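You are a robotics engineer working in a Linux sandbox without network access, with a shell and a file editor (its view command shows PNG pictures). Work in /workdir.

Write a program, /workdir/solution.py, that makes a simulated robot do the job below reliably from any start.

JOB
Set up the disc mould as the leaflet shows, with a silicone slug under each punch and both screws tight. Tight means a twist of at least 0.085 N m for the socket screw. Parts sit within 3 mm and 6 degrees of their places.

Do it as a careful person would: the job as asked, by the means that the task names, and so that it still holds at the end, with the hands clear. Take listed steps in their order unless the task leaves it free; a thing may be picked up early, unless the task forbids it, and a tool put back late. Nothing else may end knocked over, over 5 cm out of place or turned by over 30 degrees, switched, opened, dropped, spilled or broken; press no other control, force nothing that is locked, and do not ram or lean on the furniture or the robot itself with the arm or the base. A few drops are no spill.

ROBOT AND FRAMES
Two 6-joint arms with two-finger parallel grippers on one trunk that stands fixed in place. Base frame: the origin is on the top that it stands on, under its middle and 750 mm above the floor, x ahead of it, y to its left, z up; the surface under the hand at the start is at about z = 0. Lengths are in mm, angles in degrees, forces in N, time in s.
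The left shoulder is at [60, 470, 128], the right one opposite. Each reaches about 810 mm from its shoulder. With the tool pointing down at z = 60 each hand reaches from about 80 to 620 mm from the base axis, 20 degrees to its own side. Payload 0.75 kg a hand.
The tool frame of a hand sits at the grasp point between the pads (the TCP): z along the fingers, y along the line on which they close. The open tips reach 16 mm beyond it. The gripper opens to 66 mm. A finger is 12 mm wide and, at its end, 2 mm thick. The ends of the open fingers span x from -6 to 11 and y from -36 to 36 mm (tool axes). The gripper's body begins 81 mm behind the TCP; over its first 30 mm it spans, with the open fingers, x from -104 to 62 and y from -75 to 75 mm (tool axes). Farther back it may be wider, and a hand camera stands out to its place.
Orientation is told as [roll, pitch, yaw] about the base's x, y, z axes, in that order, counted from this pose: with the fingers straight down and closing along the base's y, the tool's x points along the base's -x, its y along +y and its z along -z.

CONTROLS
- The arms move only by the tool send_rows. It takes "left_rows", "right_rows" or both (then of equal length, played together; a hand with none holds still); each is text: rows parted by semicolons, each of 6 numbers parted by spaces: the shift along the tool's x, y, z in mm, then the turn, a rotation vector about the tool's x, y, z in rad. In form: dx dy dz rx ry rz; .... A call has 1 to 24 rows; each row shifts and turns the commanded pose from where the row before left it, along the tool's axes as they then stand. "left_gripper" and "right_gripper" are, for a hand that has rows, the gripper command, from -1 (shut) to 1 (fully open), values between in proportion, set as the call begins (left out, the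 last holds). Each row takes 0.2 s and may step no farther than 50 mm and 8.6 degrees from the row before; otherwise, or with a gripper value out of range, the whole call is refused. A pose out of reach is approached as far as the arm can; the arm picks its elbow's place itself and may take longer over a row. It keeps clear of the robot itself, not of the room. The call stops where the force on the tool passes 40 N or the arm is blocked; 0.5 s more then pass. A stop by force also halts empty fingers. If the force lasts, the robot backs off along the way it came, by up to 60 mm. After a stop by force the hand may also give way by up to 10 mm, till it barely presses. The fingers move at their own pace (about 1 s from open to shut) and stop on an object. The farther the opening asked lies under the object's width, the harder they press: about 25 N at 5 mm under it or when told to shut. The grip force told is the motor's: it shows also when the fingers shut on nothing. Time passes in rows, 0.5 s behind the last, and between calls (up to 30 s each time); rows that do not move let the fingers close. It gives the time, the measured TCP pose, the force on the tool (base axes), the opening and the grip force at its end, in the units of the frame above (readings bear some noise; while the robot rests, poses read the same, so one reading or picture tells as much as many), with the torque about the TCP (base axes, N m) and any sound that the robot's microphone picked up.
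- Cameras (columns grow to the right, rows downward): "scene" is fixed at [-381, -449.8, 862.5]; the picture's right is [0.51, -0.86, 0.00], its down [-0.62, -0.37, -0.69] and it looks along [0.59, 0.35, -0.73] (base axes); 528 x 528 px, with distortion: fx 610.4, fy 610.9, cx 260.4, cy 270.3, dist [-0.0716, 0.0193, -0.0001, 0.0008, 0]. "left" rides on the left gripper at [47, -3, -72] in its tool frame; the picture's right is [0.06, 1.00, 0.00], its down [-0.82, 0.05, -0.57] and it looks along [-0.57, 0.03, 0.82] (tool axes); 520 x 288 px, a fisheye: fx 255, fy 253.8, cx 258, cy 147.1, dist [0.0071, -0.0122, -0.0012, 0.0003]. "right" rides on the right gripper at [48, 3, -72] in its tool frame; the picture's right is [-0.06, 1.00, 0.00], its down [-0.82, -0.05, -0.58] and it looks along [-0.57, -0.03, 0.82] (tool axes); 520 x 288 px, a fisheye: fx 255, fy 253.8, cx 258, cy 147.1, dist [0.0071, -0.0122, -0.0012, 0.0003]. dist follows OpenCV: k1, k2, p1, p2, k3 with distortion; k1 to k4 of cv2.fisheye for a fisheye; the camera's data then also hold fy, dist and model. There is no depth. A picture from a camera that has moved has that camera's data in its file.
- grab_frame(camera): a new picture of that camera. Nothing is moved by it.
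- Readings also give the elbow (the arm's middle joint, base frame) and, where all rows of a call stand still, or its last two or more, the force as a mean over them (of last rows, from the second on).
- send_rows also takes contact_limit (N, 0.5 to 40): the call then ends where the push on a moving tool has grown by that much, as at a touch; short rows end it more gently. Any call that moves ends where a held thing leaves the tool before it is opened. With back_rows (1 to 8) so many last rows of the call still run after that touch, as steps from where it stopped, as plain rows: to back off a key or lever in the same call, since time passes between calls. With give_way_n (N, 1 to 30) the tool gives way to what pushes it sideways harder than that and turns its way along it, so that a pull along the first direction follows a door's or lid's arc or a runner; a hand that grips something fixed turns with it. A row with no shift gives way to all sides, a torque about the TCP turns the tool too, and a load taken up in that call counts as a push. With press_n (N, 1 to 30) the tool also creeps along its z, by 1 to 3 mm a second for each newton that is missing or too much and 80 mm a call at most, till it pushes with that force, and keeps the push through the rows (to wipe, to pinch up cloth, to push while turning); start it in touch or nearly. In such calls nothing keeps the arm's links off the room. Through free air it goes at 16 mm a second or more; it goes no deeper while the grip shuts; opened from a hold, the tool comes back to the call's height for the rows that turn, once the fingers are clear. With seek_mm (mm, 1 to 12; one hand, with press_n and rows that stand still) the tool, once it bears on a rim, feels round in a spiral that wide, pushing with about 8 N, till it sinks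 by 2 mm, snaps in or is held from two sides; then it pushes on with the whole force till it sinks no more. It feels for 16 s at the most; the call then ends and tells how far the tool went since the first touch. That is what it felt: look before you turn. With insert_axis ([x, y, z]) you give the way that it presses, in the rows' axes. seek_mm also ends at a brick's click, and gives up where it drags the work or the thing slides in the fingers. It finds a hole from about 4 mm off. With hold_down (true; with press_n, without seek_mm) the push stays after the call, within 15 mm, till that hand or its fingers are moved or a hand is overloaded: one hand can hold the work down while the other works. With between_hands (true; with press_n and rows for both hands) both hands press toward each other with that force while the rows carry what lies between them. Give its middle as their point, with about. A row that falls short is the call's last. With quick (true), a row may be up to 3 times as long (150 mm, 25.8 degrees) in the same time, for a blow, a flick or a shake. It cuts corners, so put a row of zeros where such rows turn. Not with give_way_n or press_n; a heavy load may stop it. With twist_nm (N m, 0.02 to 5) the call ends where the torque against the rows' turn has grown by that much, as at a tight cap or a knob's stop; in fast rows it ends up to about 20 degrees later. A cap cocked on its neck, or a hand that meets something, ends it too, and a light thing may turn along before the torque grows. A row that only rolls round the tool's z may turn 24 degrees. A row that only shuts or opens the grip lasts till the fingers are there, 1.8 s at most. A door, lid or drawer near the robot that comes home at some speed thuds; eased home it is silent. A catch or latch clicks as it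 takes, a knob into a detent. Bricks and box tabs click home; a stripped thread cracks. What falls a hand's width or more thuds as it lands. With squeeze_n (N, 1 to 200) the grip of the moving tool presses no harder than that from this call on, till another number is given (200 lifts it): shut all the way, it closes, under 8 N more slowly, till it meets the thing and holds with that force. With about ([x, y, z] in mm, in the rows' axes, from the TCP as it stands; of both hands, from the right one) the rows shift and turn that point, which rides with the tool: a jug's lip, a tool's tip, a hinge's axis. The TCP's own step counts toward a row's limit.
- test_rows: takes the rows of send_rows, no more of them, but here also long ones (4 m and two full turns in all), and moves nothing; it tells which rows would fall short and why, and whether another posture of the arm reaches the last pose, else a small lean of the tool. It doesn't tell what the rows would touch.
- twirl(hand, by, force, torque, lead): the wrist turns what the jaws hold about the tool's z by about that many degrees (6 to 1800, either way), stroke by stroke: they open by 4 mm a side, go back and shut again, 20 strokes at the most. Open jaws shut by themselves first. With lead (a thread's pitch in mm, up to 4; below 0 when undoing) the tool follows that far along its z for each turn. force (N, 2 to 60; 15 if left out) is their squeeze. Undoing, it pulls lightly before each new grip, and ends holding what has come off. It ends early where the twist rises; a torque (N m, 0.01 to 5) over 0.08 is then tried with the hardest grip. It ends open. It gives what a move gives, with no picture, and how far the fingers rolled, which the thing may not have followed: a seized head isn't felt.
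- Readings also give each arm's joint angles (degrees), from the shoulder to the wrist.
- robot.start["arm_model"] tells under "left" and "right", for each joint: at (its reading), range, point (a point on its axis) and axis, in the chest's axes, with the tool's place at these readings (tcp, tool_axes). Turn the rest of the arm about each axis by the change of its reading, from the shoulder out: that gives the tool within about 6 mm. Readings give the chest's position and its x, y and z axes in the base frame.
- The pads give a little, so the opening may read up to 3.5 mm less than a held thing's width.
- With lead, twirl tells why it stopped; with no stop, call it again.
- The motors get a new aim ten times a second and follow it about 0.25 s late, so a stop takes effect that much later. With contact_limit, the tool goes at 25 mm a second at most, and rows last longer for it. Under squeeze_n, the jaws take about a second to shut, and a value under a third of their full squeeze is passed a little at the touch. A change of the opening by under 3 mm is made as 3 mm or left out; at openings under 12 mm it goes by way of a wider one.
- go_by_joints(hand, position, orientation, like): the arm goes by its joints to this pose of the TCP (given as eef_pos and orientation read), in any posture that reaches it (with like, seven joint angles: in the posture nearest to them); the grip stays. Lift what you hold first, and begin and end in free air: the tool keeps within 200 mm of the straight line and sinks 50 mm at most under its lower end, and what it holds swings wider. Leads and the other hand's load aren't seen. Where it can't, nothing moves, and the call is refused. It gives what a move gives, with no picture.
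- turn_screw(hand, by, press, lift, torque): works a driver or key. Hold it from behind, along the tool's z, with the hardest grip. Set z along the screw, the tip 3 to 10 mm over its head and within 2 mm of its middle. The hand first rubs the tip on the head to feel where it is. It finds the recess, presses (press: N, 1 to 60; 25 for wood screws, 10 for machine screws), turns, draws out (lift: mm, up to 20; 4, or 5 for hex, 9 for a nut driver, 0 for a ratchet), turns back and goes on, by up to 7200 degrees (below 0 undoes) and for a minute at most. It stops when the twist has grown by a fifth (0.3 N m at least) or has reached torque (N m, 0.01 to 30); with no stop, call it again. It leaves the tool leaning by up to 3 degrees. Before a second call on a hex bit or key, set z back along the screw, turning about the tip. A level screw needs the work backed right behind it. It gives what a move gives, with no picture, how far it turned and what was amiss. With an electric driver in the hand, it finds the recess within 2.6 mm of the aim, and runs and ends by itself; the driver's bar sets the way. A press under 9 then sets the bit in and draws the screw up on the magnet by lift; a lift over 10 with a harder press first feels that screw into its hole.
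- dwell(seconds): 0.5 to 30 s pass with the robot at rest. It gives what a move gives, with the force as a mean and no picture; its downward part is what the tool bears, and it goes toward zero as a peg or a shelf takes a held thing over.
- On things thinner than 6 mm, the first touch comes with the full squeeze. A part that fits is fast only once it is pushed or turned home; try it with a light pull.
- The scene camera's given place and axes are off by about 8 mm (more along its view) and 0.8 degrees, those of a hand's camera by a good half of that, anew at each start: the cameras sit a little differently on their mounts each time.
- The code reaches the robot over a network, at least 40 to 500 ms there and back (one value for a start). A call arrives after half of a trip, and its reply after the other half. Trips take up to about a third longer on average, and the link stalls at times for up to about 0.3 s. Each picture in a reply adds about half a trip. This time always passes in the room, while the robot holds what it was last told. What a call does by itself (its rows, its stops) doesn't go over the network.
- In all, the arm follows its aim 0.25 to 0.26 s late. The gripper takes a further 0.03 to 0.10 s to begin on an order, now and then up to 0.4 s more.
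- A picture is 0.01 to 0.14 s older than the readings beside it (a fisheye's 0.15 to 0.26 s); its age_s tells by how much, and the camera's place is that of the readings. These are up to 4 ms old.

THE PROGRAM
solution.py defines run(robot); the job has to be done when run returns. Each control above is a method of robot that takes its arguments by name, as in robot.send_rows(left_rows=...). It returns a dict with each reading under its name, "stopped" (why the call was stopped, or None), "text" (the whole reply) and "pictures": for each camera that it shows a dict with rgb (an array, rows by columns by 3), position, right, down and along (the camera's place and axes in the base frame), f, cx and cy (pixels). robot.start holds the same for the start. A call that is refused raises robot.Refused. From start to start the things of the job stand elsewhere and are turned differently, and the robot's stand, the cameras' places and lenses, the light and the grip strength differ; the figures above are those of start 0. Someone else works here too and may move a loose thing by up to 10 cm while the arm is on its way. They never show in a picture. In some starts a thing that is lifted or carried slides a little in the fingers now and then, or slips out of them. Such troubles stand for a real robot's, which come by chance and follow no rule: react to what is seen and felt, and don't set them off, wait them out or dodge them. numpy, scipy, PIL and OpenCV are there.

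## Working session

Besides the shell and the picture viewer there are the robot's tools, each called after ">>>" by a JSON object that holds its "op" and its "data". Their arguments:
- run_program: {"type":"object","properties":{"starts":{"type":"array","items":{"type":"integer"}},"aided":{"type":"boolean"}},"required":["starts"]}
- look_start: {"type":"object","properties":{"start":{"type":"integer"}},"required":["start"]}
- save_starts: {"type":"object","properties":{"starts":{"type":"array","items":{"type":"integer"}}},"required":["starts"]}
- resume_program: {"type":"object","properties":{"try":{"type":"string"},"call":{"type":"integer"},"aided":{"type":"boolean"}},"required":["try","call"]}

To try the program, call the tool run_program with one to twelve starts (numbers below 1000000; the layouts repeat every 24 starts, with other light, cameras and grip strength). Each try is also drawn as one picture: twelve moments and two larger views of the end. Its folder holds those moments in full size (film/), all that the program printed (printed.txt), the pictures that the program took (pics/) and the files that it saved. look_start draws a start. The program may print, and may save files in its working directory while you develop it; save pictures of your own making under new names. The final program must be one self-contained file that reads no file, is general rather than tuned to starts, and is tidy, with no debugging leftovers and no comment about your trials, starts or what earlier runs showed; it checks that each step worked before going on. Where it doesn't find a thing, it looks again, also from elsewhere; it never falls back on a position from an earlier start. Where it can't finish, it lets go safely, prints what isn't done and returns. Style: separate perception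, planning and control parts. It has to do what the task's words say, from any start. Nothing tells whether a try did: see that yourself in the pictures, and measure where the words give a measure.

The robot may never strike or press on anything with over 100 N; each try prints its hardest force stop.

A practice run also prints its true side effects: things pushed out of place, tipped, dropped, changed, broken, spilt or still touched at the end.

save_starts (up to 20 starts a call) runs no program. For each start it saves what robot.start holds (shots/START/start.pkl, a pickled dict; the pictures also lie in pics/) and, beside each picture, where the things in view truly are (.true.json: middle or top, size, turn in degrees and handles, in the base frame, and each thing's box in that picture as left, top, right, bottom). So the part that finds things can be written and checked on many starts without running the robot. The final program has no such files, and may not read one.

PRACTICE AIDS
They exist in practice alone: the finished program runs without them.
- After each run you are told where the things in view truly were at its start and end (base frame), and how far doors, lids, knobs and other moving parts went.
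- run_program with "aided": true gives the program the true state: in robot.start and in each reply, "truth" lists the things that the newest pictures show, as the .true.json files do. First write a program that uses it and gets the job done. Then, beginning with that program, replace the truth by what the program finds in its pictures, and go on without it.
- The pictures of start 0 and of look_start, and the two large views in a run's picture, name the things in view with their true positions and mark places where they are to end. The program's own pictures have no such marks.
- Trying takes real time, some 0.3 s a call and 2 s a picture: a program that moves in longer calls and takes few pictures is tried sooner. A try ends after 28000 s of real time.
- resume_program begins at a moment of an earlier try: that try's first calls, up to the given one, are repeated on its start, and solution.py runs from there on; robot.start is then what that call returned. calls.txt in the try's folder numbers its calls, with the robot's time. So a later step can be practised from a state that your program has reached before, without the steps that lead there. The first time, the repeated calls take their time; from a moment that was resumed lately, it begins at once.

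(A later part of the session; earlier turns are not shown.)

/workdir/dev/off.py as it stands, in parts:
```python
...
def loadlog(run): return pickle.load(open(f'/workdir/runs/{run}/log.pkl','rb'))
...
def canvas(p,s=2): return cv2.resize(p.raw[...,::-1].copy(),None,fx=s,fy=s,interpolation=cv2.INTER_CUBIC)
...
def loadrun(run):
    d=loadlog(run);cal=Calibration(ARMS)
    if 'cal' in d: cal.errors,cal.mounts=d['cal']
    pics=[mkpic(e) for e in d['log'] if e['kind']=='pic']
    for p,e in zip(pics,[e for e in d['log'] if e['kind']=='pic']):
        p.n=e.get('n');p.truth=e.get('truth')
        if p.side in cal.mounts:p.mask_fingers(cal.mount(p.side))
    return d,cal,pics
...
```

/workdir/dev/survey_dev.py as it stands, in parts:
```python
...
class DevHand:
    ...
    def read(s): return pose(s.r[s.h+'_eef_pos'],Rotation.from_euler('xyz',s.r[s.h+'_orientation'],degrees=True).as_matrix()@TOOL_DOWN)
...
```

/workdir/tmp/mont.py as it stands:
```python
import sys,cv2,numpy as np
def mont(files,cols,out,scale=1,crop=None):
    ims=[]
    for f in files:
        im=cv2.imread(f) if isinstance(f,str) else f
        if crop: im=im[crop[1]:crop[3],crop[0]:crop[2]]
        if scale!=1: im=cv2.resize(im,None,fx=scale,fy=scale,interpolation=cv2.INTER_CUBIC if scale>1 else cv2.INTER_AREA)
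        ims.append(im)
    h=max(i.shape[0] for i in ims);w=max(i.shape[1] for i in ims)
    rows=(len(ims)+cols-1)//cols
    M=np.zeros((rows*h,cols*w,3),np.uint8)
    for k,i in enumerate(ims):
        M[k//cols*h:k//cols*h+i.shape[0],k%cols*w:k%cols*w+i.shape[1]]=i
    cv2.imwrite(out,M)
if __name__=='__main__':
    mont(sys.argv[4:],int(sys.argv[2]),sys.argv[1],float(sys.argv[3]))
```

```bash
cd /workdir && cat tmp/sl2.py; for b in 023 026 031 033; do python tmp/sl2.py $b 2>&1 | cut -c1-220; done; cat tmp/mv.py; for b in 023 026 031 033; do python tmp/mv.py $b 2>&1 | cut -c1-200; done
```

```text
import re,sys,glob
for r in sorted(sum((glob.glob('/workdir/runs/%s_start*'%a) for a in sys.argv[1:]),[])):
  cur=None
  for l in open(r+'/notes.txt'):
    m=re.search(r'take (\D+?) (left|right) (-?\d+)',l)
    if m: cur=m.group(1)+m.group(3)
    m=re.search(r'held ([\d.]+) [\d.]+ \[(.*?)\] slid ([\d.]+) \[(.*?)\]',l)
    if m and float(m.group(3))-float(m.group(1))>0.03 and float(m.group(4).split()[2])>1.2: print(r[-11:],l.split()[0],cur,m.group(1),m.group(3),m.group(4))
023_start11 705 slug0 0.69 0.77 -1.08 -0.37  5.4  -0.14 11.41 -0.68
023_start11 720 slug0 0.60 0.91 -1.45 -0.56  2.3  -0.28 -9.   -0.99
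023_start12 436 screw0 0.80 0.85 -1.1  -0.03  1.28 -0.8  -2.81  0.03
023_start12 688 slug0 0.74 0.80 -1.8  -0.18  1.46  0.38  8.2  -0.24
/023_start5 145 insert0 0.59 0.63 -2.52  0.56  1.74 -3.27 -4.85  1.39
/023_start5 644 slug0 0.76 0.86 -2.35 -0.39  2.26  0.7   8.33 -0.72
/023_start5 647 slug0 0.76 0.81 -2.31 -0.39  1.87  0.86  7.91 -0.72
/023_start5 649 slug0 0.75 0.82 -2.28 -0.28  1.93  0.84  7.72 -0.51
/023_start5 701 slug0 0.77 0.81 -1.13 -0.18  1.3  -0.18  7.58  0.03
/023_start7 546 slug0 0.70 0.81 -1.78 -0.07  2.87 -0.96  7.95  0.01
/023_start7 548 slug0 0.77 0.86 -1.96 -0.16  3.32 -0.74  7.83  0.01
/023_start7 557 slug0 0.89 0.93 -0.68 -0.17  1.4  -0.19 -0.25  0.02
/023_start7 907 press plate0 0.36 0.91 0.31 0.22 5.21 0.07 0.08 0.22
/023_start7 964 thermometer8 0.65 0.74 -1.68 -0.06  1.24 -1.49 -4.01  0.39
/023_start7 974 thermometer8 0.64 0.75 -2.13 -0.08  1.85 -0.82 -5.5   0.17
/026_start1 665 slug-16 0.79 0.90 -4.34 -0.14  5.81 -0.11 -5.9   0.04
/026_start1 668 slug-16 0.78 0.92 -4.36 -0.13  5.86  0.03 -5.72  0.12
/026_start1 710 slug-16 0.72 0.86 -3.09 -0.09  2.8   0.22 -5.85  0.22
026_start10 266 screw0 0.73 0.79 -0.54 -0.26  2.17  0.6  11.54 -0.  
026_start10 660 slug-8 0.77 0.87  0.47 -0.12  1.36  0.51 -9.45  0.15
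026_start10 834 punch-16 0.79 0.85 -0.98  0.11  2.38  0.   -1.56 -0.06
026_start11 303 screw0 0.69 0.72 -0.52  0.14  2.12 -1.88 18.32  0.05
026_start12 284 screw0 0.65 0.74 -1.28 -0.14  1.31  1.08 -2.25  0.03
026_start12 545 slug0 0.67 0.82 -1.69 -0.16  2.36  0.04  8.79 -0.1 
026_start12 547 slug0 0.67 0.79 -1.49 -0.18  2.05  0.21  8.71 -0.11
026_start12 721 slug-16 0.64 0.86 -0.13  0.17  1.58  0.56 -7.42  0.18
026_start12 854 slug-16 0.57 0.81 -1.12 -0.33  3.16 -0.51  7.08 -0.27
026_start12 870 slug-16 0.62 0.88 -1.01 -0.34  2.93 -0.6   7.44 -0.33
026_start12 944 slug-16 0.62 0.87 -1.06 -0.34  2.95 -0.34  7.31 -0.16
026_start12 960 slug-16 0.72 0.75 -1.05 -0.13  2.98 -0.85  7.35 -0.52
026_start12 974 slug-16 0.60 0.80 -1.1  -0.28  2.95 -0.74  6.37 -0.42
026_start12 1036 slug-16 0.67 0.79 -1.18 -0.21  3.17 -0.2   7.52 -0.09
026_start12 1101 slug-16 0.73 0.86 -2.03 -0.03  3.21  0.13  8.03  0.06
026_start12 1213 slug-16 0.65 0.71 -1.94 -0.1   3.26  0.13  7.57  0.01
026_start12 1369 punch0 0.65 0.72 -0.88 -0.    1.69 -0.86 -0.16  0.  
026_start12 1439 pillar0 0.84 0.88 -0.78  0.13  2.46  0.45 -1.09 -0.11
026_start12 1441 pillar0 0.85 0.88 -0.88  0.11  2.61  0.38 -1.26 -0.1 
026_start12 1487 pillar0 0.81 0.86 -0.98  0.14  3.01 -0.1  -1.27 -0.14
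/026_start4 559 slug-8 0.79 0.86 -1.43 -0.25  2.6  -0.81  8.08 -0.42
/026_start4 562 slug-8 0.55 0.71  5.06 -0.17  5.23  0.65 -6.94  0.1 
/026_start4 564 slug-8 0.73 0.78 -1.63 -0.1   3.06 -0.48  8.44 -0.22
/026_start4 631 slug-8 0.74 0.79 -1.47 -0.17  1.98 -0.1   7.96 -0.07
/026_start4 727 punch-32 0.88 0.97 -0.54 -0.06  1.9  -0.22  0.41 -0.25
/026_start4 729 punch-32 0.87 0.96 -0.48 -0.04  1.73 -0.21  0.54 -0.26
/026_start4 741 punch-32 0.88 0.95 -0.4  -0.04  1.69 -0.2   0.89 -0.24
/026_start5 173 insert0 0.48 0.78  0.33 -0.06  4.36 -0.05 -1.38  0.05
/026_start5 305 screw0 0.68 0.72 -1.06  0.05  1.63 -1.6   6.88 -0.01
/026_start5 525 slug0 0.76 0.85 -1.27 -0.2   1.23 -0.19  8.77 -0.1 
/026_start6 1103 thermometer16 0.48 0.77  0.67  0.02  2.95  0.25 -1.52 -0.16
/026_start7 237 retainer plate0 0.22 0.92 -0.13  0.06  6.18 -0.17  0.19  0.06
/026_start7 617 slug0 0.74 0.85 -1.03 -0.09  1.71 -0.08  8.63 -0.03
/026_start7 619 slug0 0.78 0.84 -1.01 -0.17  1.64 -0.29  8.33 -0.06
/026_start7 719 punch-8 0.81 0.86 -3.25 -0.18  2.92  0.   -5.99 -0.14
/026_start7 919 thermometer8 0.37 0.78  0.18  0.09  3.16 -0.36 -2.8   0.09
/026_start8 573 slug0 0.65 0.80 -1.18 -0.12  1.48 -0.29  8.32  0.06
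/026_start8 915 pillar0 0.79 0.85 -1.81 -0.15  3.07 -0.26 -0.07  0.16
/026_start9 571 slug0 0.74 0.86 -1.84 -0.01  1.43  0.26  8.73 -0.01
/026_start9 576 slug0 0.84 0.89 -1.25 -0.    1.23  0.68 -0.72 -0.  
/026_start9 1081 press plate0 0.29 0.94  0.22  0.03  6.28 -0.1   0.01 -0.  
031_start13 728 slug0 0.78 0.86 -1.66 -0.26  1.92 -0.22  8.65 -0.09
031_start13 795 slug0 0.66 0.70 -0.89 -0.07  1.33  0.55  0.37 -0.07
031_start13 908 punch0 0.67 0.76  0.27 -0.11  3.4  -1.43  2.48  0.  
031_start13 919 punch0 0.36 0.74  0.56 -0.11  3.03 -1.19  3.31  0.  
031_start14 789 slug0 0.73 0.81 -1.24 -0.07  1.36  0.08  9.42 -0.08
031_start14 791 slug0 0.73 0.79 -1.41 -0.09  1.84  0.11  9.9  -0.1 
031_start15 745 slug-8 0.75 0.82 -1.55  0.1   2.43  0.64  8.05  0.22
031_start15 1014 punch-32 0.73 0.82 -0.86  0.05  1.31 -0.07 -1.81 -0.24
031_start15 1027 punch-32 0.72 0.84 -0.79  0.02  1.59  0.02 -1.07 -0.01
031_start16 255 retainer plate0 0.43 0.94 -0.07 -0.    4.93 -0.17  0.04 -0.09
031_start16 804 slug0 0.80 0.85 -1.18  0.01  1.42  0.48  8.02  0.  
031_start16 1110 press plate0 0.28 0.93  0.33  0.03  6.87 -0.26 -0.26  0.1 
/033_start0 467 slug-8 0.83 0.88 -1.81 -0.03  2.44  0.18  8.58  0.07
/033_start0 480 slug-8 0.78 0.85 -1.7  -0.06  2.2   0.32  8.89  0.12
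/033_start0 541 slug0 0.66 0.75   4.07   0.35   5.35  -0.61 -14.79   0.32
/033_start0 557 slug0 0.71 0.75   4.34  -0.11   4.75  -0.93 -14.93  -0.1 
/033_start0 616 slug0 0.67 0.75   5.87  -0.43   2.52  -0.64 -14.54  -0.3 
/033_start0 859 pillar-8 0.88 0.91 -1.72  0.16  3.8   0.09  0.17 -0.09
033_start18 1100 slug0 0.73 0.76  3.33  0.6   3.54 -1.73 11.48  0.03
/033_start2 366 screw-48 0.78 0.87 -0.94 -0.08  3.9   0.14 17.01  0.35
/033_start2 536 slug-24 0.78 0.83 -1.22 -0.13  1.54  0.37  0.79  0.49
/033_start2 568 slug0 0.73 0.84 -1.35 -0.19  2.71  0.3   0.11 -0.11
/033_start2 737 slug-8 0.86 0.94 -0.63 -0.1   1.66 -0.66 -0.83 -0.15
/033_start2 861 punch32 0.78 0.82  1.16 -0.06  2.14  0.04 -0.73 -0.13
033_start20 219 insert104 0.58 0.61 -1.65  0.09  2.28  0.11 -1.8   0.07
033_start20 910 slug0 0.67 0.73 -1.43 -0.09  1.99  0.09  9.18 -0.06
033_start20 945 slug-8 0.76 0.79 -2.44 -0.01  4.56 -0.23  9.81 -0.08
033_start20 972 slug-32 0.66 0.93 -2.27 -0.11  4.83 -0.18  0.44 -0.08
033_start21 385 slug0 0.69 0.81 -1.37 -0.11  2.23 -0.29  8.87 -0.1 
033_start21 388 slug0 0.69 0.75 -0.78 -0.09  1.35  0.    0.66 -0.09
033_start21 495 slug-8 0.73 0.84 -1.75  0.09  1.83  0.48  7.61  0.16
033_start21 593 slug0 0.77 0.82 -1.11  0.04  1.62 -0.39 -0.83 -0.  
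033_start21 805 punch32 0.84 0.87 -0.75 -0.02  1.62 -0.14 -0.38  0.15
033_start22 508 slug0 0.69 0.84 -0.53 -0.03  1.24 -0.82  8.42 -0.01
033_start22 510 slug0 0.72 0.85 -0.67 -0.13  1.56 -0.74  7.78 -0.04
033_start22 524 slug0 0.73 0.85 -0.91 -0.07  1.92 -0.38  7.9  -0.03
033_start22 538 slug0 0.72 0.83 -0.65 -0.17  1.47 -0.29  8.07 -0.06
033_start22 630 slug0 0.64 0.67 -0.14 -0.04  3.66  0.07  0.41 -0.02
033_start22 632 slug0 0.72 0.80  0.04 -0.15  2.76 -0.58 -0.77 -0.06
033_start22 1687 press plate0 0.33 0.90 -0.31  0.05  4.58 -0.31  0.22  0.12
exec(open('/workdir/dev/off.py').read())
for run in sorted(glob.glob('/workdir/runs/%s_start*'%sys.argv[1]),key=lambda r:int(r.split('start')[1])):
    d=loadlog(run.split('/')[-1]);known={}
    for e in d['log']:
        if e['kind']!='pic': continue
        for t in e['truth'] or []:
            if t['foot_top_z'][0]>1.5: continue
            L=known.setdefault(t['name'],[])
            if not any(norm(np.subtract(t['centre'],c))<12 for c in L):
                L.append(t['centre'])
                if e['n']>82: print(run.split('/')[-1],e['n'],e['tag'],t['name'],t['centre'],t['tilt'],'before',L[:-1])
023_start4 84 0 insert cavity insert [98.0, 45.0, 20.0] 0 before [[-5.0, 119.0, 20.0], [61.0, 94.0, 20.0], [-5.0, 166.0, 20.0]]
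023_start5 760 9 punch brass punch [267.0, 22.0, 11.0] 76 before [[103.0, -121.0, 14.0], [134.0, -293.0, 14.0], [82.0, -339.0, 14.0]]
023_start11 551 5 screw socket screw [260.0, -110.0, 4.0] 83 before []
026_start1 201 3 retainer plate retainer plate [26.0, 269.0, 6.0] 0 before [[86.0, 232.0, 6.0]]
026_start3 176 2 insert cavity insert [65.0, 79.0, 20.0] 0 before [[29.0, 114.0, 20.0], [4.0, 195.0, 20.0], [34.0, 284.0, 20.0]]
026_start3 320 4 screw socket screw [86.0, -7.0, 4.0] 83 before []
026_start5 861 14 press plate press plate [281.0, 112.0, 6.0] 0 before [[295.0, 213.0, 6.0]]
026_start6 84 0 insert cavity insert [118.0, 124.0, 20.0] 0 before [[30.0, 108.0, 20.0], [6.0, 183.0, 20.0], [51.0, 257.0, 20.0]]
026_start9 563 6 slug leaflet [464.0, -36.0, 133.0] 0 before []
026_start9 901 11 punch key rest [14.0, -224.0, 8.0] 0 before []
026_start10 735 9 punch brass punch [92.0, -196.0, 11.0] 76 before [[77.0, -150.0, 14.0], [162.0, -187.0, 14.0], [1.0, -274.0, 14.0]]
026_start11 632 8 slug key rest [24.0, -326.0, 8.0] 0 before []
026_start11 643 8 slug pin holder [311.0, -257.0, 13.0] 0 before []
026_start11 884 12 pillar leaflet [497.0, -111.0, 133.0] 0 before []
026_start12 1316 8 slug silicone slug [-13.0, -283.0, 6.0] 0 before [[120.0, -169.0, 6.0], [65.0, -262.0, 6.0], [230.0, -306.0, 6.0]]
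031_start13 236 4 set in the retainer plate at (-12.0, 0.0) retainer plate [125.0, 130.0, 6.0] 0 before [[127.0, 214.0, 6.0]]
031_start13 326 6 start the screw at (-80.0, -13.0) pin holder [289.0, -277.0, 13.0] 0 before []
031_start13 780 12 set in the slug at (-12.0, 0.0) silicone slug [198.0, -140.0, 6.0] 0 before [[293.0, -98.0, 6.0], [234.0, -234.0, 6.0], [147.0, -164.0, 6.0]]
031_start13 976 16 set in the punch at (24.0, 0.0) key rest [12.0, -215.0, 8.0] 0 before []
031_start14 776 13 set in the slug at (24.0, 0.0) silicone slug [99.0, -98.0, 6.0] 0 before [[203.0, -228.0, 6.0], [120.0, -321.0, 6.0], [128.0, -181.0, 6.0]]
031_start14 1126 20 set in the thermometer at (88.0, 0.0) key rest [44.0, -228.0, 8.0] 0 before []
031_start15 105 1 set in the insert at (24.0, 0.0) cavity insert [-26.0, 177.0, 20.0] 0 before [[4.0, 131.0, 20.0], [31.0, 220.0, 20.0], [-56.0, 181.0, 20.0]]
031_start15 796 13 set in the slug at (24.0, 0.0) silicone slug [307.0, -242.0, 6.0] 0 before [[162.0, -186.0, 6.0], [122.0, -243.0, 6.0], [64.0, -294.0, 6.0]]
031_start15 1063 16 set in the punch at (24.0, 0.0) brass punch [322.0, -259.0, 14.0] 0 before [[-3.0, -159.0, 14.0], [74.0, -215.0, 14.0], [109.0, -340.0, 14.0]]
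031_start16 84 1 set in the insert at (24.0, 0.0) cavity insert [-24.0, 117.0, 20.0] 0 before [[9.0, 98.0, 20.0], [39.0, 185.0, 20.0], [141.0, 330.0, 20.0]]
031_start16 1141 20 set in the thermometer at (88.0, 0.0) key rest [57.0, -249.0, 8.0] 0 before []
033_start0 142 2 set in the insert at (-12.0, 0.0) cavity insert [92.0, 57.0, 15.0] 90 before [[71.0, 120.0, 20.0], [74.0, 179.0, 20.0], [108.0, 298.0, 20.0]]
033_start0 234 3 set in the insert at (-48.0, 0.0) cavity insert [80.0, 102.0, 15.0] 90 before [[71.0, 120.0, 20.0], [74.0, 179.0, 20.0], [108.0, 298.0, 20.0], [92.0, 57.0, 15.0]]
033_start0 525 12 set in the slug at (-12.0, 0.0) silicone slug [142.0, -99.0, 6.0] 0 before [[161.0, -240.0, 6.0], [193.0, -302.0, 6.0], [179.0, -339.0, 6.0]]
033_start0 655 14 set in the punch at (-48.0, 0.0) brass punch [128.0, -151.0, 11.0] 76 before [[105.0, -194.0, 14.0], [99.0, -280.0, 14.0], [178.0, -400.0, 14.0]]
033_start0 792 17 set in the pillar at (-80.0, 13.0) guide pillar [269.0, -150.0, 40.0] 0 before []
033_start0 941 20 set in the thermometer at (88.0, 0.0) pin holder [257.0, -322.0, 13.0] 0 before []
033_start0 955 20 set in the thermometer at (88.0, 0.0) leaflet [440.0, -162.0, 133.0] 0 before []
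033_start1 84 1 set in the insert at (24.0, 0.0) cavity insert [-40.0, 276.0, 20.0] 0 before [[8.0, 84.0, 20.0], [-27.0, 186.0, 20.0], [72.0, 352.0, 20.0]]
033_start2 421 11 set in the slug at (-48.0, 0.0) silicone slug [331.0, -58.0, 8.0] 90 before [[322.0, -91.0, 6.0], [193.0, -267.0, 6.0], [178.0, -344.0, 6.0]]
033_start2 554 12 set in the slug at (-12.0, 0.0) silicone slug [49.0, -99.0, 6.0] 0 before [[322.0, -91.0, 6.0], [193.0, -267.0, 6.0], [178.0, -344.0, 6.0], [331.0, -58.0, 8.0]]
033_start2 667 13 set in the slug at (24.0, 0.0) silicone slug [39.0, -85.0, 6.0] 0 before [[322.0, -91.0, 6.0], [193.0, -267.0, 6.0], [178.0, -344.0, 6.0], [331.0, -58.0, 8.0], [49.0, -99.0, 6.0]]
033_start2 785 14 set in the punch at (-48.0, 0.0) brass punch [183.0, -202.0, 11.0] 76 before [[132.0, -233.0, 14.0], [151.0, -295.0, 14.0], [104.0, -317.0, 14.0]]
033_start17 108 1 set in the insert at (24.0, 0.0) cavity insert [57.0, 133.0, 24.0] 49 before [[77.0, 105.0, 20.0], [18.0, 143.0, 20.0], [12.0, 262.0, 20.0]]
033_start18 1050 11 set in the slug at (-48.0, 0.0) silicone slug [63.0, -120.0, 6.0] 0 before [[137.0, -148.0, 6.0], [137.0, -195.0, 6.0], [180.0, -324.0, 6.0]]
033_start18 1144 13 set in the slug at (24.0, 0.0) silicone slug [102.0, -119.0, 6.0] 0 before [[137.0, -148.0, 6.0], [137.0, -195.0, 6.0], [180.0, -324.0, 6.0], [63.0, -120.0, 6.0]]
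033_start18 1306 16 set in the punch at (24.0, 0.0) brass punch [89.0, -133.0, 14.0] 0 before [[78.0, -52.0, 14.0], [43.0, -216.0, 14.0], [79.0, -314.0, 14.0]]
033_start18 1369 17 set in the pillar at (-80.0, 13.0) guide pillar [314.0, -97.0, 40.0] 0 before []
033_start19 148 2 set in the insert at (-12.0, 0.0) cavity insert [81.0, 191.0, 20.0] 0 before [[-3.0, 111.0, 20.0], [64.0, 136.0, 20.0], [71.0, 256.0, 20.0]]
033_start19 770 11 set in the slug at (-48.0, 0.0) socket screw [87.0, -42.0, 4.0] 83 before []
033_start19 863 13 set in the slug at (24.0, 0.0) silicone slug [254.0, -163.0, 6.0] 0 before [[271.0, -154.0, 6.0], [186.0, -173.0, 6.0], [152.0, -359.0, 6.0]]
033_start19 968 16 set in the punch at (24.0, 0.0) brass punch [134.0, -341.0, 14.0] 0 before [[136.0, -179.0, 14.0], [74.0, -285.0, 14.0], [77.0, -342.0, 14.0]]
033_start19 1024 16 set in the punch at (24.0, 0.0) brass punch [199.0, -179.0, 11.0] 76 before [[136.0, -179.0, 14.0], [74.0, -285.0, 14.0], [77.0, -342.0, 14.0], [134.0, -341.0, 14.0]]
033_start20 84 1 set in the insert at (24.0, 0.0) leaflet [464.0, -118.0, 133.0] 0 before []
033_start20 145 2 set in the insert at (-12.0, 0.0) cavity insert [10.0, 114.0, 15.0] 90 before [[27.0, 81.0, 20.0], [-2.0, 184.0, 20.0], [-21.0, 240.0, 20.0]]
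033_start20 237 3 set in the insert at (-48.0, 0.0) cavity insert [43.0, 117.0, 15.0] 90 before [[27.0, 81.0, 20.0], [-2.0, 184.0, 20.0], [-21.0, 240.0, 20.0], [10.0, 114.0, 15.0]]
033_start20 403 7 set in the screw at (56.0, 13.0) socket screw [299.0, -190.0, 4.0] 83 before []
033_start20 990 13 set in the slug at (24.0, 0.0) silicone slug [124.0, -99.0, 6.0] 0 before [[149.0, -156.0, 6.0], [169.0, -264.0, 6.0], [173.0, -360.0, 6.0]]
033_start20 1105 15 set in the punch at (-12.0, 0.0) brass punch [134.0, -98.0, 14.0] 0 before [[119.0, -217.0, 14.0], [45.0, -286.0, 14.0], [90.0, -263.0, 14.0]]
033_start20 1252 18 set in the pillar at (56.0, -13.0) guide pillar [266.0, -188.0, 40.0] 0 before []
033_start21 306 7 set in the screw at (56.0, 13.0) socket screw [280.0, -106.0, 13.0] 0 before []
033_start21 375 11 set in the slug at (-48.0, 0.0) silicone slug [116.0, -99.0, 6.0] 0 before [[330.0, -107.0, 6.0], [161.0, -269.0, 6.0], [183.0, -158.0, 6.0]]
033_start21 511 13 set in the slug at (24.0, 0.0) silicone slug [199.0, -164.0, 8.0] 90 before [[330.0, -107.0, 6.0], [161.0, -269.0, 6.0], [183.0, -158.0, 6.0], [116.0, -99.0, 6.0]]
033_start21 696 15 set in the punch at (-12.0, 0.0) brass punch [78.0, -117.0, 11.0] 76 before [[29.0, -80.0, 14.0], [35.0, -182.0, 14.0], [94.0, -175.0, 14.0]]
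033_start21 709 15 set in the punch at (-12.0, 0.0) brass punch [-16.0, -164.0, 11.0] 76 before [[29.0, -80.0, 14.0], [35.0, -182.0, 14.0], [94.0, -175.0, 14.0], [78.0, -117.0, 11.0]]
033_start21 984 20 set in the thermometer at (88.0, 0.0) stem thermometer [279.0, -218.0, 23.0] 18 before []
033_start22 84 1 set in the insert at (24.0, 0.0) cavity insert [3.0, 128.0, 20.0] 0 before [[80.0, 103.0, 20.0], [9.0, 187.0, 20.0], [14.0, 277.0, 20.0]]
033_start22 198 2 set in the insert at (-12.0, 0.0) cavity insert [97.0, 50.0, 20.0] 0 before [[80.0, 103.0, 20.0], [9.0, 187.0, 20.0], [14.0, 277.0, 20.0], [3.0, 128.0, 20.0]]
033_start22 397 5 set in the screw at (-80.0, -13.0) socket screw [279.0, -118.0, 13.0] 0 before []
033_start22 593 12 set in the slug at (-12.0, 0.0) silicone slug [260.0, -232.0, 6.0] 0 before [[247.0, -195.0, 6.0], [251.0, -295.0, 6.0], [195.0, -382.0, 6.0]]
033_start22 676 13 set in the slug at (24.0, 0.0) silicone slug [227.0, -138.0, 6.0] 0 before [[247.0, -195.0, 6.0], [251.0, -295.0, 6.0], [195.0, -382.0, 6.0], [260.0, -232.0, 6.0]]
033_start22 746 15 set in the punch at (-12.0, 0.0) key rest [29.0, -299.0, 8.0] 0 before []
033_start22 802 16 set in the punch at (24.0, 0.0) brass punch [177.0, -291.0, 14.0] 0 before [[47.0, -137.0, 14.0], [146.0, -249.0, 14.0], [146.0, -347.0, 14.0]]
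033_start22 957 17 set in the pillar at (-80.0, 13.0) leaflet [498.0, 33.0, 133.0] 0 before []
033_start22 1712 19 set in the press plate at (-12.0, 0.0) press plate [130.0, -6.0, 24.0] 55 before [[315.0, 110.0, 6.0]]
033_start23 105 1 set in the insert at (24.0, 0.0) cavity insert [79.0, 195.0, 20.0] 0 before [[18.0, 98.0, 20.0], [115.0, 62.0, 20.0], [68.0, 301.0, 20.0]]
033_start23 458 12 set in the slug at (-12.0, 0.0) silicone slug [123.0, -99.0, 6.0] 0 before [[159.0, -245.0, 6.0], [204.0, -210.0, 6.0], [164.0, -367.0, 6.0]]
033_start23 627 14 set in the punch at (-48.0, 0.0) brass punch [154.0, -122.0, 11.0] 76 before [[118.0, -168.0, 14.0], [2.0, -283.0, 14.0], [141.0, -322.0, 14.0]]
033_start23 764 16 set in the punch at (24.0, 0.0) brass punch [102.0, -97.0, 11.0] 76 before [[118.0, -168.0, 14.0], [2.0, -283.0, 14.0], [141.0, -322.0, 14.0], [154.0, -122.0, 11.0]]
033_start23 851 17 set in the pillar at (-80.0, 13.0) guide pillar [346.0, -130.0, 40.0] 0 before []
```

```bash
cd /workdir && cat > tmp/ns.py <<'E'
# natural slips: where, and how they landed
exec(open('/workdir/dev/off.py').read())
for run in sorted(sum((glob.glob('/workdir/runs/%s_start*'%a) for a in sys.argv[1:]),[])):
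    d=loadlog(run.split('/')[-1]);L=d['log']
    for i,e in enumerate(L):
        if e['kind'] in('pic','test_rows') or not e['r'].get('stopped') or 'left the' not in e['r']['stopped']: continue
        h='left' if 'left_rows' in e['k'] or e['k'].get('hand')=='left' else 'right'
        g=[x for x in L[:i] if x['kind']=='send_rows' and x['k'].get(h+'_gripper')==-1]
        if not g or 'tighten' in e['tag'] or 'start' in e['tag']: continue
        g=g[-1];p=np.array(e['r'][h+'_eef_pos']);q=np.array(g['r'][h+'_eef_pos'])
        print(run.split('/')[-1],e['n'],e['tag'][:26],'dt %.1f'%(e['r']['clock']-g['r']['clock']),'rise %.0f'%(p-q)[2],'level %.0f'%norm((p-q)[:2]),p.round())
E
python tmp/ns.py 023 026 031 033
```

```text
023_start4 253 3 retainer plate dt 3.7 rise 51 level 2 [140. 229.  71.]
023_start4 360 5 screw dt 1.7 rise 17 level 2 [ 297. -248.   71.]
023_start5 215 3 retainer plate dt 2.8 rise 49 level 1 [162. 135.  68.]
023_start5 920 14 press plate dt 2.3 rise 32 level 1 [295. 215.  52.]
026_start3 173 2 insert dt 6.9 rise 87 level 75 [ 86.  56. 125.]
026_start5 858 14 press plate dt 7.3 rise 115 level 160 [251.  61. 134.]
026_start6 961 13 pillar dt 2.5 rise 37 level 1 [ 328. -335.  119.]
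026_start9 985 13 pillar dt 2.3 rise 36 level 2 [ 282. -380.  117.]
026_start9 1083 14 press plate dt 11.0 rise 104 level 280 [166. -76. 122.]
031_start13 227 4 set in the retainer plat dt 5.6 rise 72 level 150 [116.  58.  92.]
031_start13 1027 17 set in the pillar at (- dt 2.2 rise 43 level 1 [ 293. -268.  117.]
031_start15 96 1 set in the insert at (24 dt 5.7 rise 119 level 86 [ 19. 168. 155.]
031_start16 183 3 set in the insert at (-4 dt 2.2 rise 32 level 1 [ 7. 95. 72.]
031_start16 1076 19 set in the press plate  dt 2.3 rise 36 level 0 [280. 236.  55.]
033_start0 133 2 set in the insert at (-1 dt 6.5 rise 58 level 97 [119.  86.  96.]
033_start2 776 14 set in the punch at (-4 dt 7.3 rise 81 level 77 [ 140. -147.  110.]
033_start2 918 17 set in the pillar at (- dt 2.8 rise 43 level 0 [ 298. -315.  115.]
033_start22 156 2 set in the insert at (-1 dt 2.3 rise 37 level 1 [74. 93. 78.]
033_start22 190 2 set in the insert at (-1 dt 6.7 rise 55 level 127 [130. -20.  95.]
```

```bash
cd /workdir && for s in 0 1 2 17 18 19 20 21 22 23; do echo "-- s$s: $(grep -h TROUBLE runs/033_start$s/notes.txt | sed 's/TROUBLE//; s/the //g; s/Trouble//; s/Absent//; s/Askew//' | awk '{$1=$1};1' | cut -c1-40 | tr '\n' ';' | cut -c1-900)"; done
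```

```text
-- s0: 133 left arm was stopped in row 5 (left ;216 this grasp of insert does not suit i;243 this grasp of insert does not suit i;363 DROP;508 this grasp of slug does not suit its;583 this grasp of slug does not suit its;646 DROP;783 DROP;
-- s1: 84 insert is not where it was;191 fingers do not get to insert;207 fingers do not get to insert;228 DROP;304 no insert is in sight;318 insert is not home;390 no insert is in sight;404 insert is not home;476 no insert is in sight;
-- s2: 303 DROP;325 screw is not where it was;366 screw has turned in fingers;412 DROP;436 slug is not where it was;459 slug is not where it was;536 this grasp of slug does not suit its;597 this grasp of slug does not suit its;625 fingers do not get to slug;641 fingers do not get to slug;658 fingers have missed slug;687 fingers do not get to slug;703 fingers do not get to slug;720 fingers do not get to slug;776 right arm was stopped in row 7 (righ;918 right arm was stopped in row 7 (righ;1008 DROP;1090 no pillar is in sight;1104 pillar is not home;1179 no pillar is in sight;1193 pillar is not home;1268 no pillar is in sight;1282 pillar is not home;1357 no pillar is in sight;
-- s17: 99 DROP;515 no insert is in sight;529 insert is not home;628 no insert is in sight;642 insert is not home;753 no insert is in sight;767 insert is not home;878 no insert is in sight;892 insert is not home;
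-- s18: 136 DROP;293 DROP;564 no screw is in sight;578 screw is not home;679 screw is not where it was;787 no screw is in sight;801 screw is not home;900 no screw is in sight;914 screw is not home;1015 no screw is in sight;1034 this grasp of slug does not suit it;1127 this grasp of slug does not suit it;1297 DROP;1360 DROP;1519 pillar is not where it was;1552 pillar is not where it was;1648 no pillar is in sight;1662 pillar is not home;1739 no pillar is in sight;1753 pillar is not home;1844 no pillar is in sight;1858 pillar is not home;
-- s19: 139 DROP;323 DROP;504 screw is not where it was;596 no screw is in sight;598 MouldMoved mould is not where it was;624 MouldMoved mould is not where it was;650 MouldMoved mould is not where it was;676 MouldMoved mould is not where it was;702 MouldMoved mould is not where it was;728 MouldMoved mould is not where it was;846 this grasp of slug does not suit its;968 punch is not where it was;1015 DROP;1112 no punch is in sight;1126 punch is not home;1213 no punch is in sight;1227 punch is not home;1320 no punch is in sight;1334 punch is not home;1398 DROP;1498 no pillar is in sight;1512 pillar is not home;1599 no pillar is in sight;1613 pillar is not home;1643 pillar is not where it was;1676 pillar is not where it was;1764 pillar is not where it was;1782 MouldMoved mould is not where it wa;1819 MouldMoved mould is not where it wa;
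-- s20: 136 DROP;219 this grasp of insert does not suit i;246 this grasp of insert does not suit i;391 DROP;498 screw is not where it was;531 screw is not where it was;627 screw is not where it was;660 screw is not where it was;775 screw is not where it was;881 no screw is in sight;895 screw is not home;972 this grasp of slug does not suit its;1096 DROP;1243 DROP;
-- s21: 297 DROP;358 this grasp of slug does not suit its;495 this grasp of slug does not suit its;502 DROP;533 this grasp of slug does not suit its;564 this grasp of slug does not suit its;687 DROP;709 punch is not where it was;975 DROP;1063 no thermometer is in sight;1077 thermometer is not home;1152 no thermometer is in sight;1166 thermometer is not home;1247 no thermometer is in sight;1261 thermometer is not home;1336 no thermometer is in sight;
-- s22: 84 insert is not where it was;156 left arm was stopped in row 6 (left ;190 left arm was stopped in row 6 (left ;388 DROP;420 fingers do not get to screw;584 DROP;659 this grasp of slug does not suit its;792 DROP;877 DROP;932 pillar is not where it was;987 pillar is not where it was;1239 pillar is not where it was;1341 no pillar is in sight;1355 pillar is not home;1449 pillar is not where it was;1554 no pillar is in sight;1568 pillar is not home;1649 no pillar is in sight;1663 pillar is not home;1721 press plate is not home;1799 no press plate is in sight;1813 press plate is not home;1888 no press plate is in sight;1902 press plate is not home;1977 no press plate is in sight;1991 press plate is not home;2066 no press plate is in sight;
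-- s23: 96 DROP;343 DROP;440 this grasp of slug does not suit its;505 fingers do not get to slug;522 fingers do not get to slug;538 this grasp of slug does not suit its;618 DROP;746 this grasp of punch does not suit it;771 this grasp of punch does not suit it;842 DROP;
```

```bash
cd /workdir && f(){ awk -v a=$2 -v b=$3 '$1>=a && $1<=b' runs/033_start$1/notes.txt | grep -v 'gap \|group' | cut -c1-190; echo; }; f 18 1358 1552; f 19 1013 1112; f 20 389 531; f 2 410 460; cat tmp/v2.py
```

```text
1358 FORCED DROP pillar 0 [310.39 -98.05 164.84]
1360 TROUBLE Trouble DROP
1360 == set in the pillar at (-80.0, 13.0) recover
1363 == set in the pillar at (-80.0, 13.0) 
1372 cands pillar []
1372 cands pillar []
1396   spare pillar 0.41 0.68 [-0.55 -3.55 -0.04  0.08 -0.02  0.  ]
1396   spare pillar 0.24 0.68 [ 2.82 -0.13  0.02  0.02  0.03  0.  ]
1396   spare pillar 0.08 0.68 [ 2.95 -1.05  0.06 -0.01  0.05  0.  ]
1396 cands pillar []
1396 cands pillar []
1422 cands pillar []
1422 cands pillar []
1445   spare pillar 0.41 0.71 [-0.89 -2.45 -0.02 -0.   -0.13  0.  ]
1445   spare pillar 0.12 0.68 [-0.19 -0.75 -0.01  0.03 -0.01  0.  ]
1445 cands pillar []
1445 cands pillar []
1445  take pillar right 8 165 [ 238.68 -313.82    4.  ] 0
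1449   spare pillar 0.84 0.68 [ 0.82 -0.21 -0.04  0.02 -0.01  0.  ]
1451   spare pillar 0.83 0.68 [-0.07  0.38 -0.05 -0.1   0.02  0.  ]
1456   shut 10.8 32.9 [-0.26 -0.4  -0.07]
1458   held 0.88 0.61 [ 0.04  0.   -0.04  0.43 -0.95 -0.09] slid 0.80 [ 3.18  0.05 11.27  0.71 -0.7  -0.2 ] 10.8 
1461   held 0.92 0.61 [ 0.06 -0.07 -0.08  0.34 -1.02 -0.09] slid 0.83 [ 3.43  0.01  4.22  0.53 -5.99 -0.16] 10.8 
1461   target 0.97 0.15 [ 0.19 -0.2  -0.03]
1463   held 0.91 0.61 [ 0.08 -0.13 -0.03  0.33 -0.97 -0.09] slid 0.81 [ 3.21 -0.04  4.75  0.54 -5.76 -0.19] 10.8 
1463   target 0.96 0.15 [ 0.26 -0.17 -0.04]
1463   peck (0, 0) [-0.41  1.83  8.79  0.12  0.22  0.14]
1484      sunk 2.0 lag 3.7 11.2
1484   sunk to 10.0
1488   judge 0.83 0.62 [ 0.11  0.06 -0.98  0.03 -0.02 -0.  ]
1488 == set in the pillar at (56.0, -13.0) 
1515   spare pillar 0.18 0.68 [ 0.22  2.12  0.01 -0.02  0.    0.  ]
1515   spare pillar 0.26 0.68 [3.04 0.14 0.02 0.03 0.04 0.  ]
1515   spare pillar 0.11 0.68 [ 1.79  0.05  0.03 -0.    0.02  0.  ]
1515   spare pillar 0.68 0.69 [-0.52 -2.99 -0.03  0.14 -0.02  0.  ]
1515   spare pillar 0.13 0.68 [ 0.51 -0.51  0.01  0.05 -0.01  0.  ]
1515  take pillar right -8 45 [ 238.68 -313.82    4.  ] 0
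1519   spare pillar 0.32 0.69 [-0.18  0.02 -0.   -0.06 -0.    0.  ]
1519 TROUBLE Absent the pillar is not where it was
1519 == set in the pillar at (56.0, -13.0) recover
1521 == set in the pillar at (56.0, -13.0) 
1524 cands pillar []
1524 cands pillar []
1548   spare pillar 0.23 0.47 [-3.78 -0.49  0.01  0.01 -0.06 -0.  ]
1548   spare pillar 0.40 0.68 [-0.36 -3.57 -0.04  0.09  0.02  0.  ]
1548   spare pillar 0.25 0.68 [2.96 0.51 0.02 0.01 0.03 0.  ]
1548   spare pillar 0.08 0.68 [ 2.37 -0.01  0.04 -0.01  0.03  0.  ]
1548   spare pillar 0.70 0.69 [-0.39 -1.34 -0.02  0.04  0.03  0.  ]
1548   spare pillar 0.12 0.68 [ 0.59  0.12  0.01 -0.02  0.01  0.  ]
1548  take pillar right -8 0 [ 238.68 -313.82    4.  ] 0
1552   spare pillar 0.31 0.69 [ 0.79 -0.2  -0.01  0.02  0.03  0.  ]
1552 TROUBLE Absent the pillar is not where it was
1552 == set in the pillar at (56.0, -13.0) recover

1013 FORCED DROP punch 0 [ 184.81 -175.31   77.84]
1015 TROUBLE Trouble DROP
1015 == set in the punch at (24.0, 0.0) recover
1018 == set in the punch at (24.0, 0.0) 
1021 cands punch []
1021 cands punch []
1045 cands punch []
1045 cands punch [([205.0, -174.0], 76, 4, 1.3), ([412.0, 44.0], 76, -92, 0.05)]
1051 cands punch []
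1059 cands punch []
1083 cands punch []
1083 cands punch []
1106 cands punch []
1106 cands punch [([206.0, -176.0], 76, 4, 0.89)]
1112 cands punch []
1112 TROUBLE Absent no punch is in sight
1112 == set in the punch at (24.0, 0.0) recover

 389 FORCED DROP screw 0 [ 280.27 -192.39   62.36]
 391 TROUBLE Trouble DROP
 391 == set in the screw at (56.0, 13.0) recover
 394 == set in the screw at (56.0, 13.0) 
 406   spare screw 0.26 0.63 [-0.41  0.47  0.   -0.01  0.01  0.  ]
 406   spare screw 0.28 0.64 [-0.33  0.16 -0.   -0.    0.    0.  ]
 406   spare screw 0.21 0.67 [ 0.19  0.17 -0.    0.01 -0.01  0.  ]
 406   spare screw 0.21 0.65 [ 0.95  1.03  0.01 -0.01  0.02  0.  ]
 406   spare screw 0.27 0.65 [ 0.14  1.41 -0.   -0.    0.   -0.  ]
 406 cands screw []
 406 cands screw []
 430   spare screw 0.37 0.65 [-1.21  0.58 -0.   -0.01 -0.    0.  ]
 430   spare screw 0.37 0.62 [-0.24  0.1  -0.   -0.   -0.    0.  ]
 430   spare screw 0.35 0.64 [ 2.15  0.24  0.05  0.    0.01 -0.  ]
 430   spare screw 0.28 0.62 [ 2.33  0.42  0.05 -0.    0.01 -0.  ]
 430   spare screw 0.36 0.61 [-0.    0.87 -0.01 -0.    0.    0.  ]
 430   spare screw 0.38 0.72 [-0.14 -0.8  -0.   -0.01 -0.01  0.  ]
 430   spare screw 0.40 0.87 [ 0.83  0.81 -0.    0.01 -0.    0.  ]
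 430   spare screw 0.34 0.67 [ 0.61  1.23  0.01 -0.02  0.01  0.  ]
 430   spare screw 0.30 0.61 [ 2.71  0.16  0.06  0.    0.01 -0.  ]
 430   spare screw 0.37 0.62 [-0.84 -0.03 -0.01 -0.   -0.    0.  ]
 430   spare screw 0.36 0.70 [-1.04 -0.18 -0.01 -0.01 -0.01  0.  ]
 430   spare screw 0.47 1.00 [-1.06 -0.52 -0.    0.   -0.    0.  ]
 430 cands screw []
 430 cands screw [([367.0, -162.0], 83, -89, 0.27), ([363.0, 37.0], 83, -87, 0.22), ([365.0, -57.0], 83, -89, 0.18), ([364.0, 1.0], 83, 88, 0.17), ([28.0, -227.0], 0, 0, 0.17), ([362.0, 73.0
 436 cands screw []
 447 cands screw []
 471 cands screw []
 471 cands screw []
 494   spare screw 0.33 0.65 [ 1.09 -0.55  0.   -0.    0.01  0.  ]
 494   spare screw 0.40 0.64 [ 1.63  0.37  0.04  0.    0.01 -0.  ]
 494   spare screw 0.36 0.61 [-1.42  0.69 -0.03 -0.01 -0.01 -0.  ]
 494   spare screw 0.33 0.64 [ 1.05  0.91  0.01 -0.    0.01  0.  ]
 494   spare screw 0.42 0.92 [ 1.22 -1.01 -0.   -0.   -0.    0.  ]
 494   spare screw 0.34 0.67 [ 1.63 -0.82  0.01  0.    0.02  0.  ]
 494   spare screw 0.40 0.62 [ 1.84  0.04  0.05  0.    0.01 -0.  ]
 494   spare screw 0.35 0.64 [0.44 0.24 0.   0.   0.01 0.  ]
 494   spare screw 0.42 0.83 [-0.25 -0.24 -0.01 -0.01 -0.    0.  ]
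 494 cands screw [([61.0, -214.0], 0, 0, 0.56), ([26.0, -228.0], 0, 0, 0.23)]
 494  take screw right -8 90 [  61.22 -213.54    0.  ] 0
 498   spare screw 0.37 1.00 [ 3.38  3.26 -0.02 -0.06 -0.09  0.  ]
 498 TROUBLE Absent the screw is not where it was
 498 == set in the screw at (56.0, 13.0) recover
 500 == set in the screw at (56.0, 13.0) 
 503 cands screw []
 503 cands screw []
 527   spare screw 0.36 0.65 [ 0.87 -0.57 -0.   -0.    0.    0.  ]
 527   spare screw 0.35 0.62 [ 0.01 -0.58 -0.   -0.   -0.    0.  ]
 527   spare screw 0.34 0.55 [ 1.96  0.31  0.05  0.    0.   -0.  ]
 527   spare screw 0.28 0.62 [ 2.2  -0.37  0.05  0.    0.01 -0.  ]
 527   spare screw 0.36 0.64 [-0.21  0.01 -0.   -0.    0.    0.  ]
 527   spare screw 0.40 0.72 [-0.49 -1.08 -0.   -0.   -0.01  0.  ]
 527   spare screw 0.41 0.87 [ 0.92  0.76 -0.    0.01 -0.    0.  ]
 527   spare screw 0.33 0.67 [ 1.39  0.25  0.01 -0.01  0.01  0.  ]
 527   spare screw 0.51 0.44 [ 0.39 -0.92  0.    0.    0.01  0.  ]
 527   spare screw 0.31 0.61 [ 2.52 -1.19  0.06  0.01  0.01 -0.  ]
 527   spare screw 0.38 0.62 [-0.79  0.04 -0.01 -0.   -0.    0.  ]
 527   spare screw 0.37 0.70 [-0.68 -0.21 -0.01 -0.01 -0.01  0.  ]
 527   spare screw 0.46 1.00 [-1.88  0.7  -0.   -0.   -0.    0.  ]
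 527 cands screw [([67.0, -210.0], 0, 0, 0.36)]
 527  take screw right -8 90 [  67.34 -210.25    0.  ] 0
 531   spare screw 0.41 1.00 [-2.31  0.06 -0.01 -0.04 -0.01  0.  ]
 531 TROUBLE Absent the screw is not where it was
 531 == set in the screw at (56.0, 13.0) recover

 410 FORCED DROP slug 45 [270.01 -57.73  64.78]
 412 TROUBLE Trouble DROP
 412 == set in the slug at (-48.0, 0.0) recover
 415 == set in the slug at (-48.0, 0.0) 
 430 cands slug [([325.0, -55.0], 0, 0, 0.42)]
 430  take slug right 0 60 [324.66 -55.02   0.  ] 0
 434   spare slug 0.51 1.00 [-2.67 -0.98  0.    0.05 -0.   -0.  ]
 436   spare slug 0.47 1.00 [-0.02  0.85  0.06  0.02 -0.05 -0.  ]
 436 TROUBLE Absent the slug is not where it was
 436 == set in the slug at (-48.0, 0.0) recover
 438 == set in the slug at (-48.0, 0.0) 
 453 cands slug [([321.0, -56.0], 0, 0, 0.26)]
 453  take slug right 0 60 [321.15 -55.94   0.  ] 0
 457   spare slug 0.51 1.00 [ 0.55  0.31  0.04 -0.   -0.02 -0.  ]
 459   spare slug 0.46 1.00 [ 0.11  0.21  0.08  0.02 -0.05 -0.  ]
 459 TROUBLE Absent the slug is not where it was
 459 == set in the slug at (-48.0, 0.0) recover

# usage: v2.py RUN n1,n2.. [draw]  : crops with true things overlaid (mould fitted)
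exec(open('/workdir/dev/off.py').read())
d,cal,pics=loadrun(sys.argv[1]);ns=list(map(int,sys.argv[2].split(',')))
ims=[]
for p in pics:
    if p.n in ns:
        im=canvas(p,3)[20*3:230*3,150*3:370*3].copy();cv2.putText(im,str(p.n),(5,20),0,.7,(0,255,255),2);ims.append(im)
while len(ims)%3: ims.append(ims[0]*0)
cv2.imwrite('/workdir/tmp/v.png',np.vstack([np.hstack(ims[i:i+3]) for i in range(0,len(ims),3)]))
```

```bash
cd /workdir && cat > tmp/v4.py <<'E'
# usage: v4.py RUN:a-b,... whole pictures, 3 a row
exec(open('/workdir/dev/off.py').read())
ims=[];cache={}
for a in sys.argv[1].split(','):
    r,n=a.split(':');lo,hi=(map(int,n.split('-')) if '-' in n else (int(n),int(n)))
    if r not in cache: cache[r]=loadrun(r)
    for p in cache[r][2]:
        if lo<=p.n<=hi:
            im=canvas(p,1);cv2.putText(im,'%s:%d'%(r[9:],p.n),(5,20),0,.6,(0,255,255),2);ims.append(im)
while len(ims)%3: ims.append(ims[0]*0)
cv2.imwrite('/workdir/tmp/v.png',np.vstack([np.hstack(ims[i:i+3]) for i in range(0,len(ims),3)]));print(len(ims))
E
python tmp/v4.py 033_start18:1363-1396,033_start19:1018-1021,033_start19:1046-1059
```

```text
15
```

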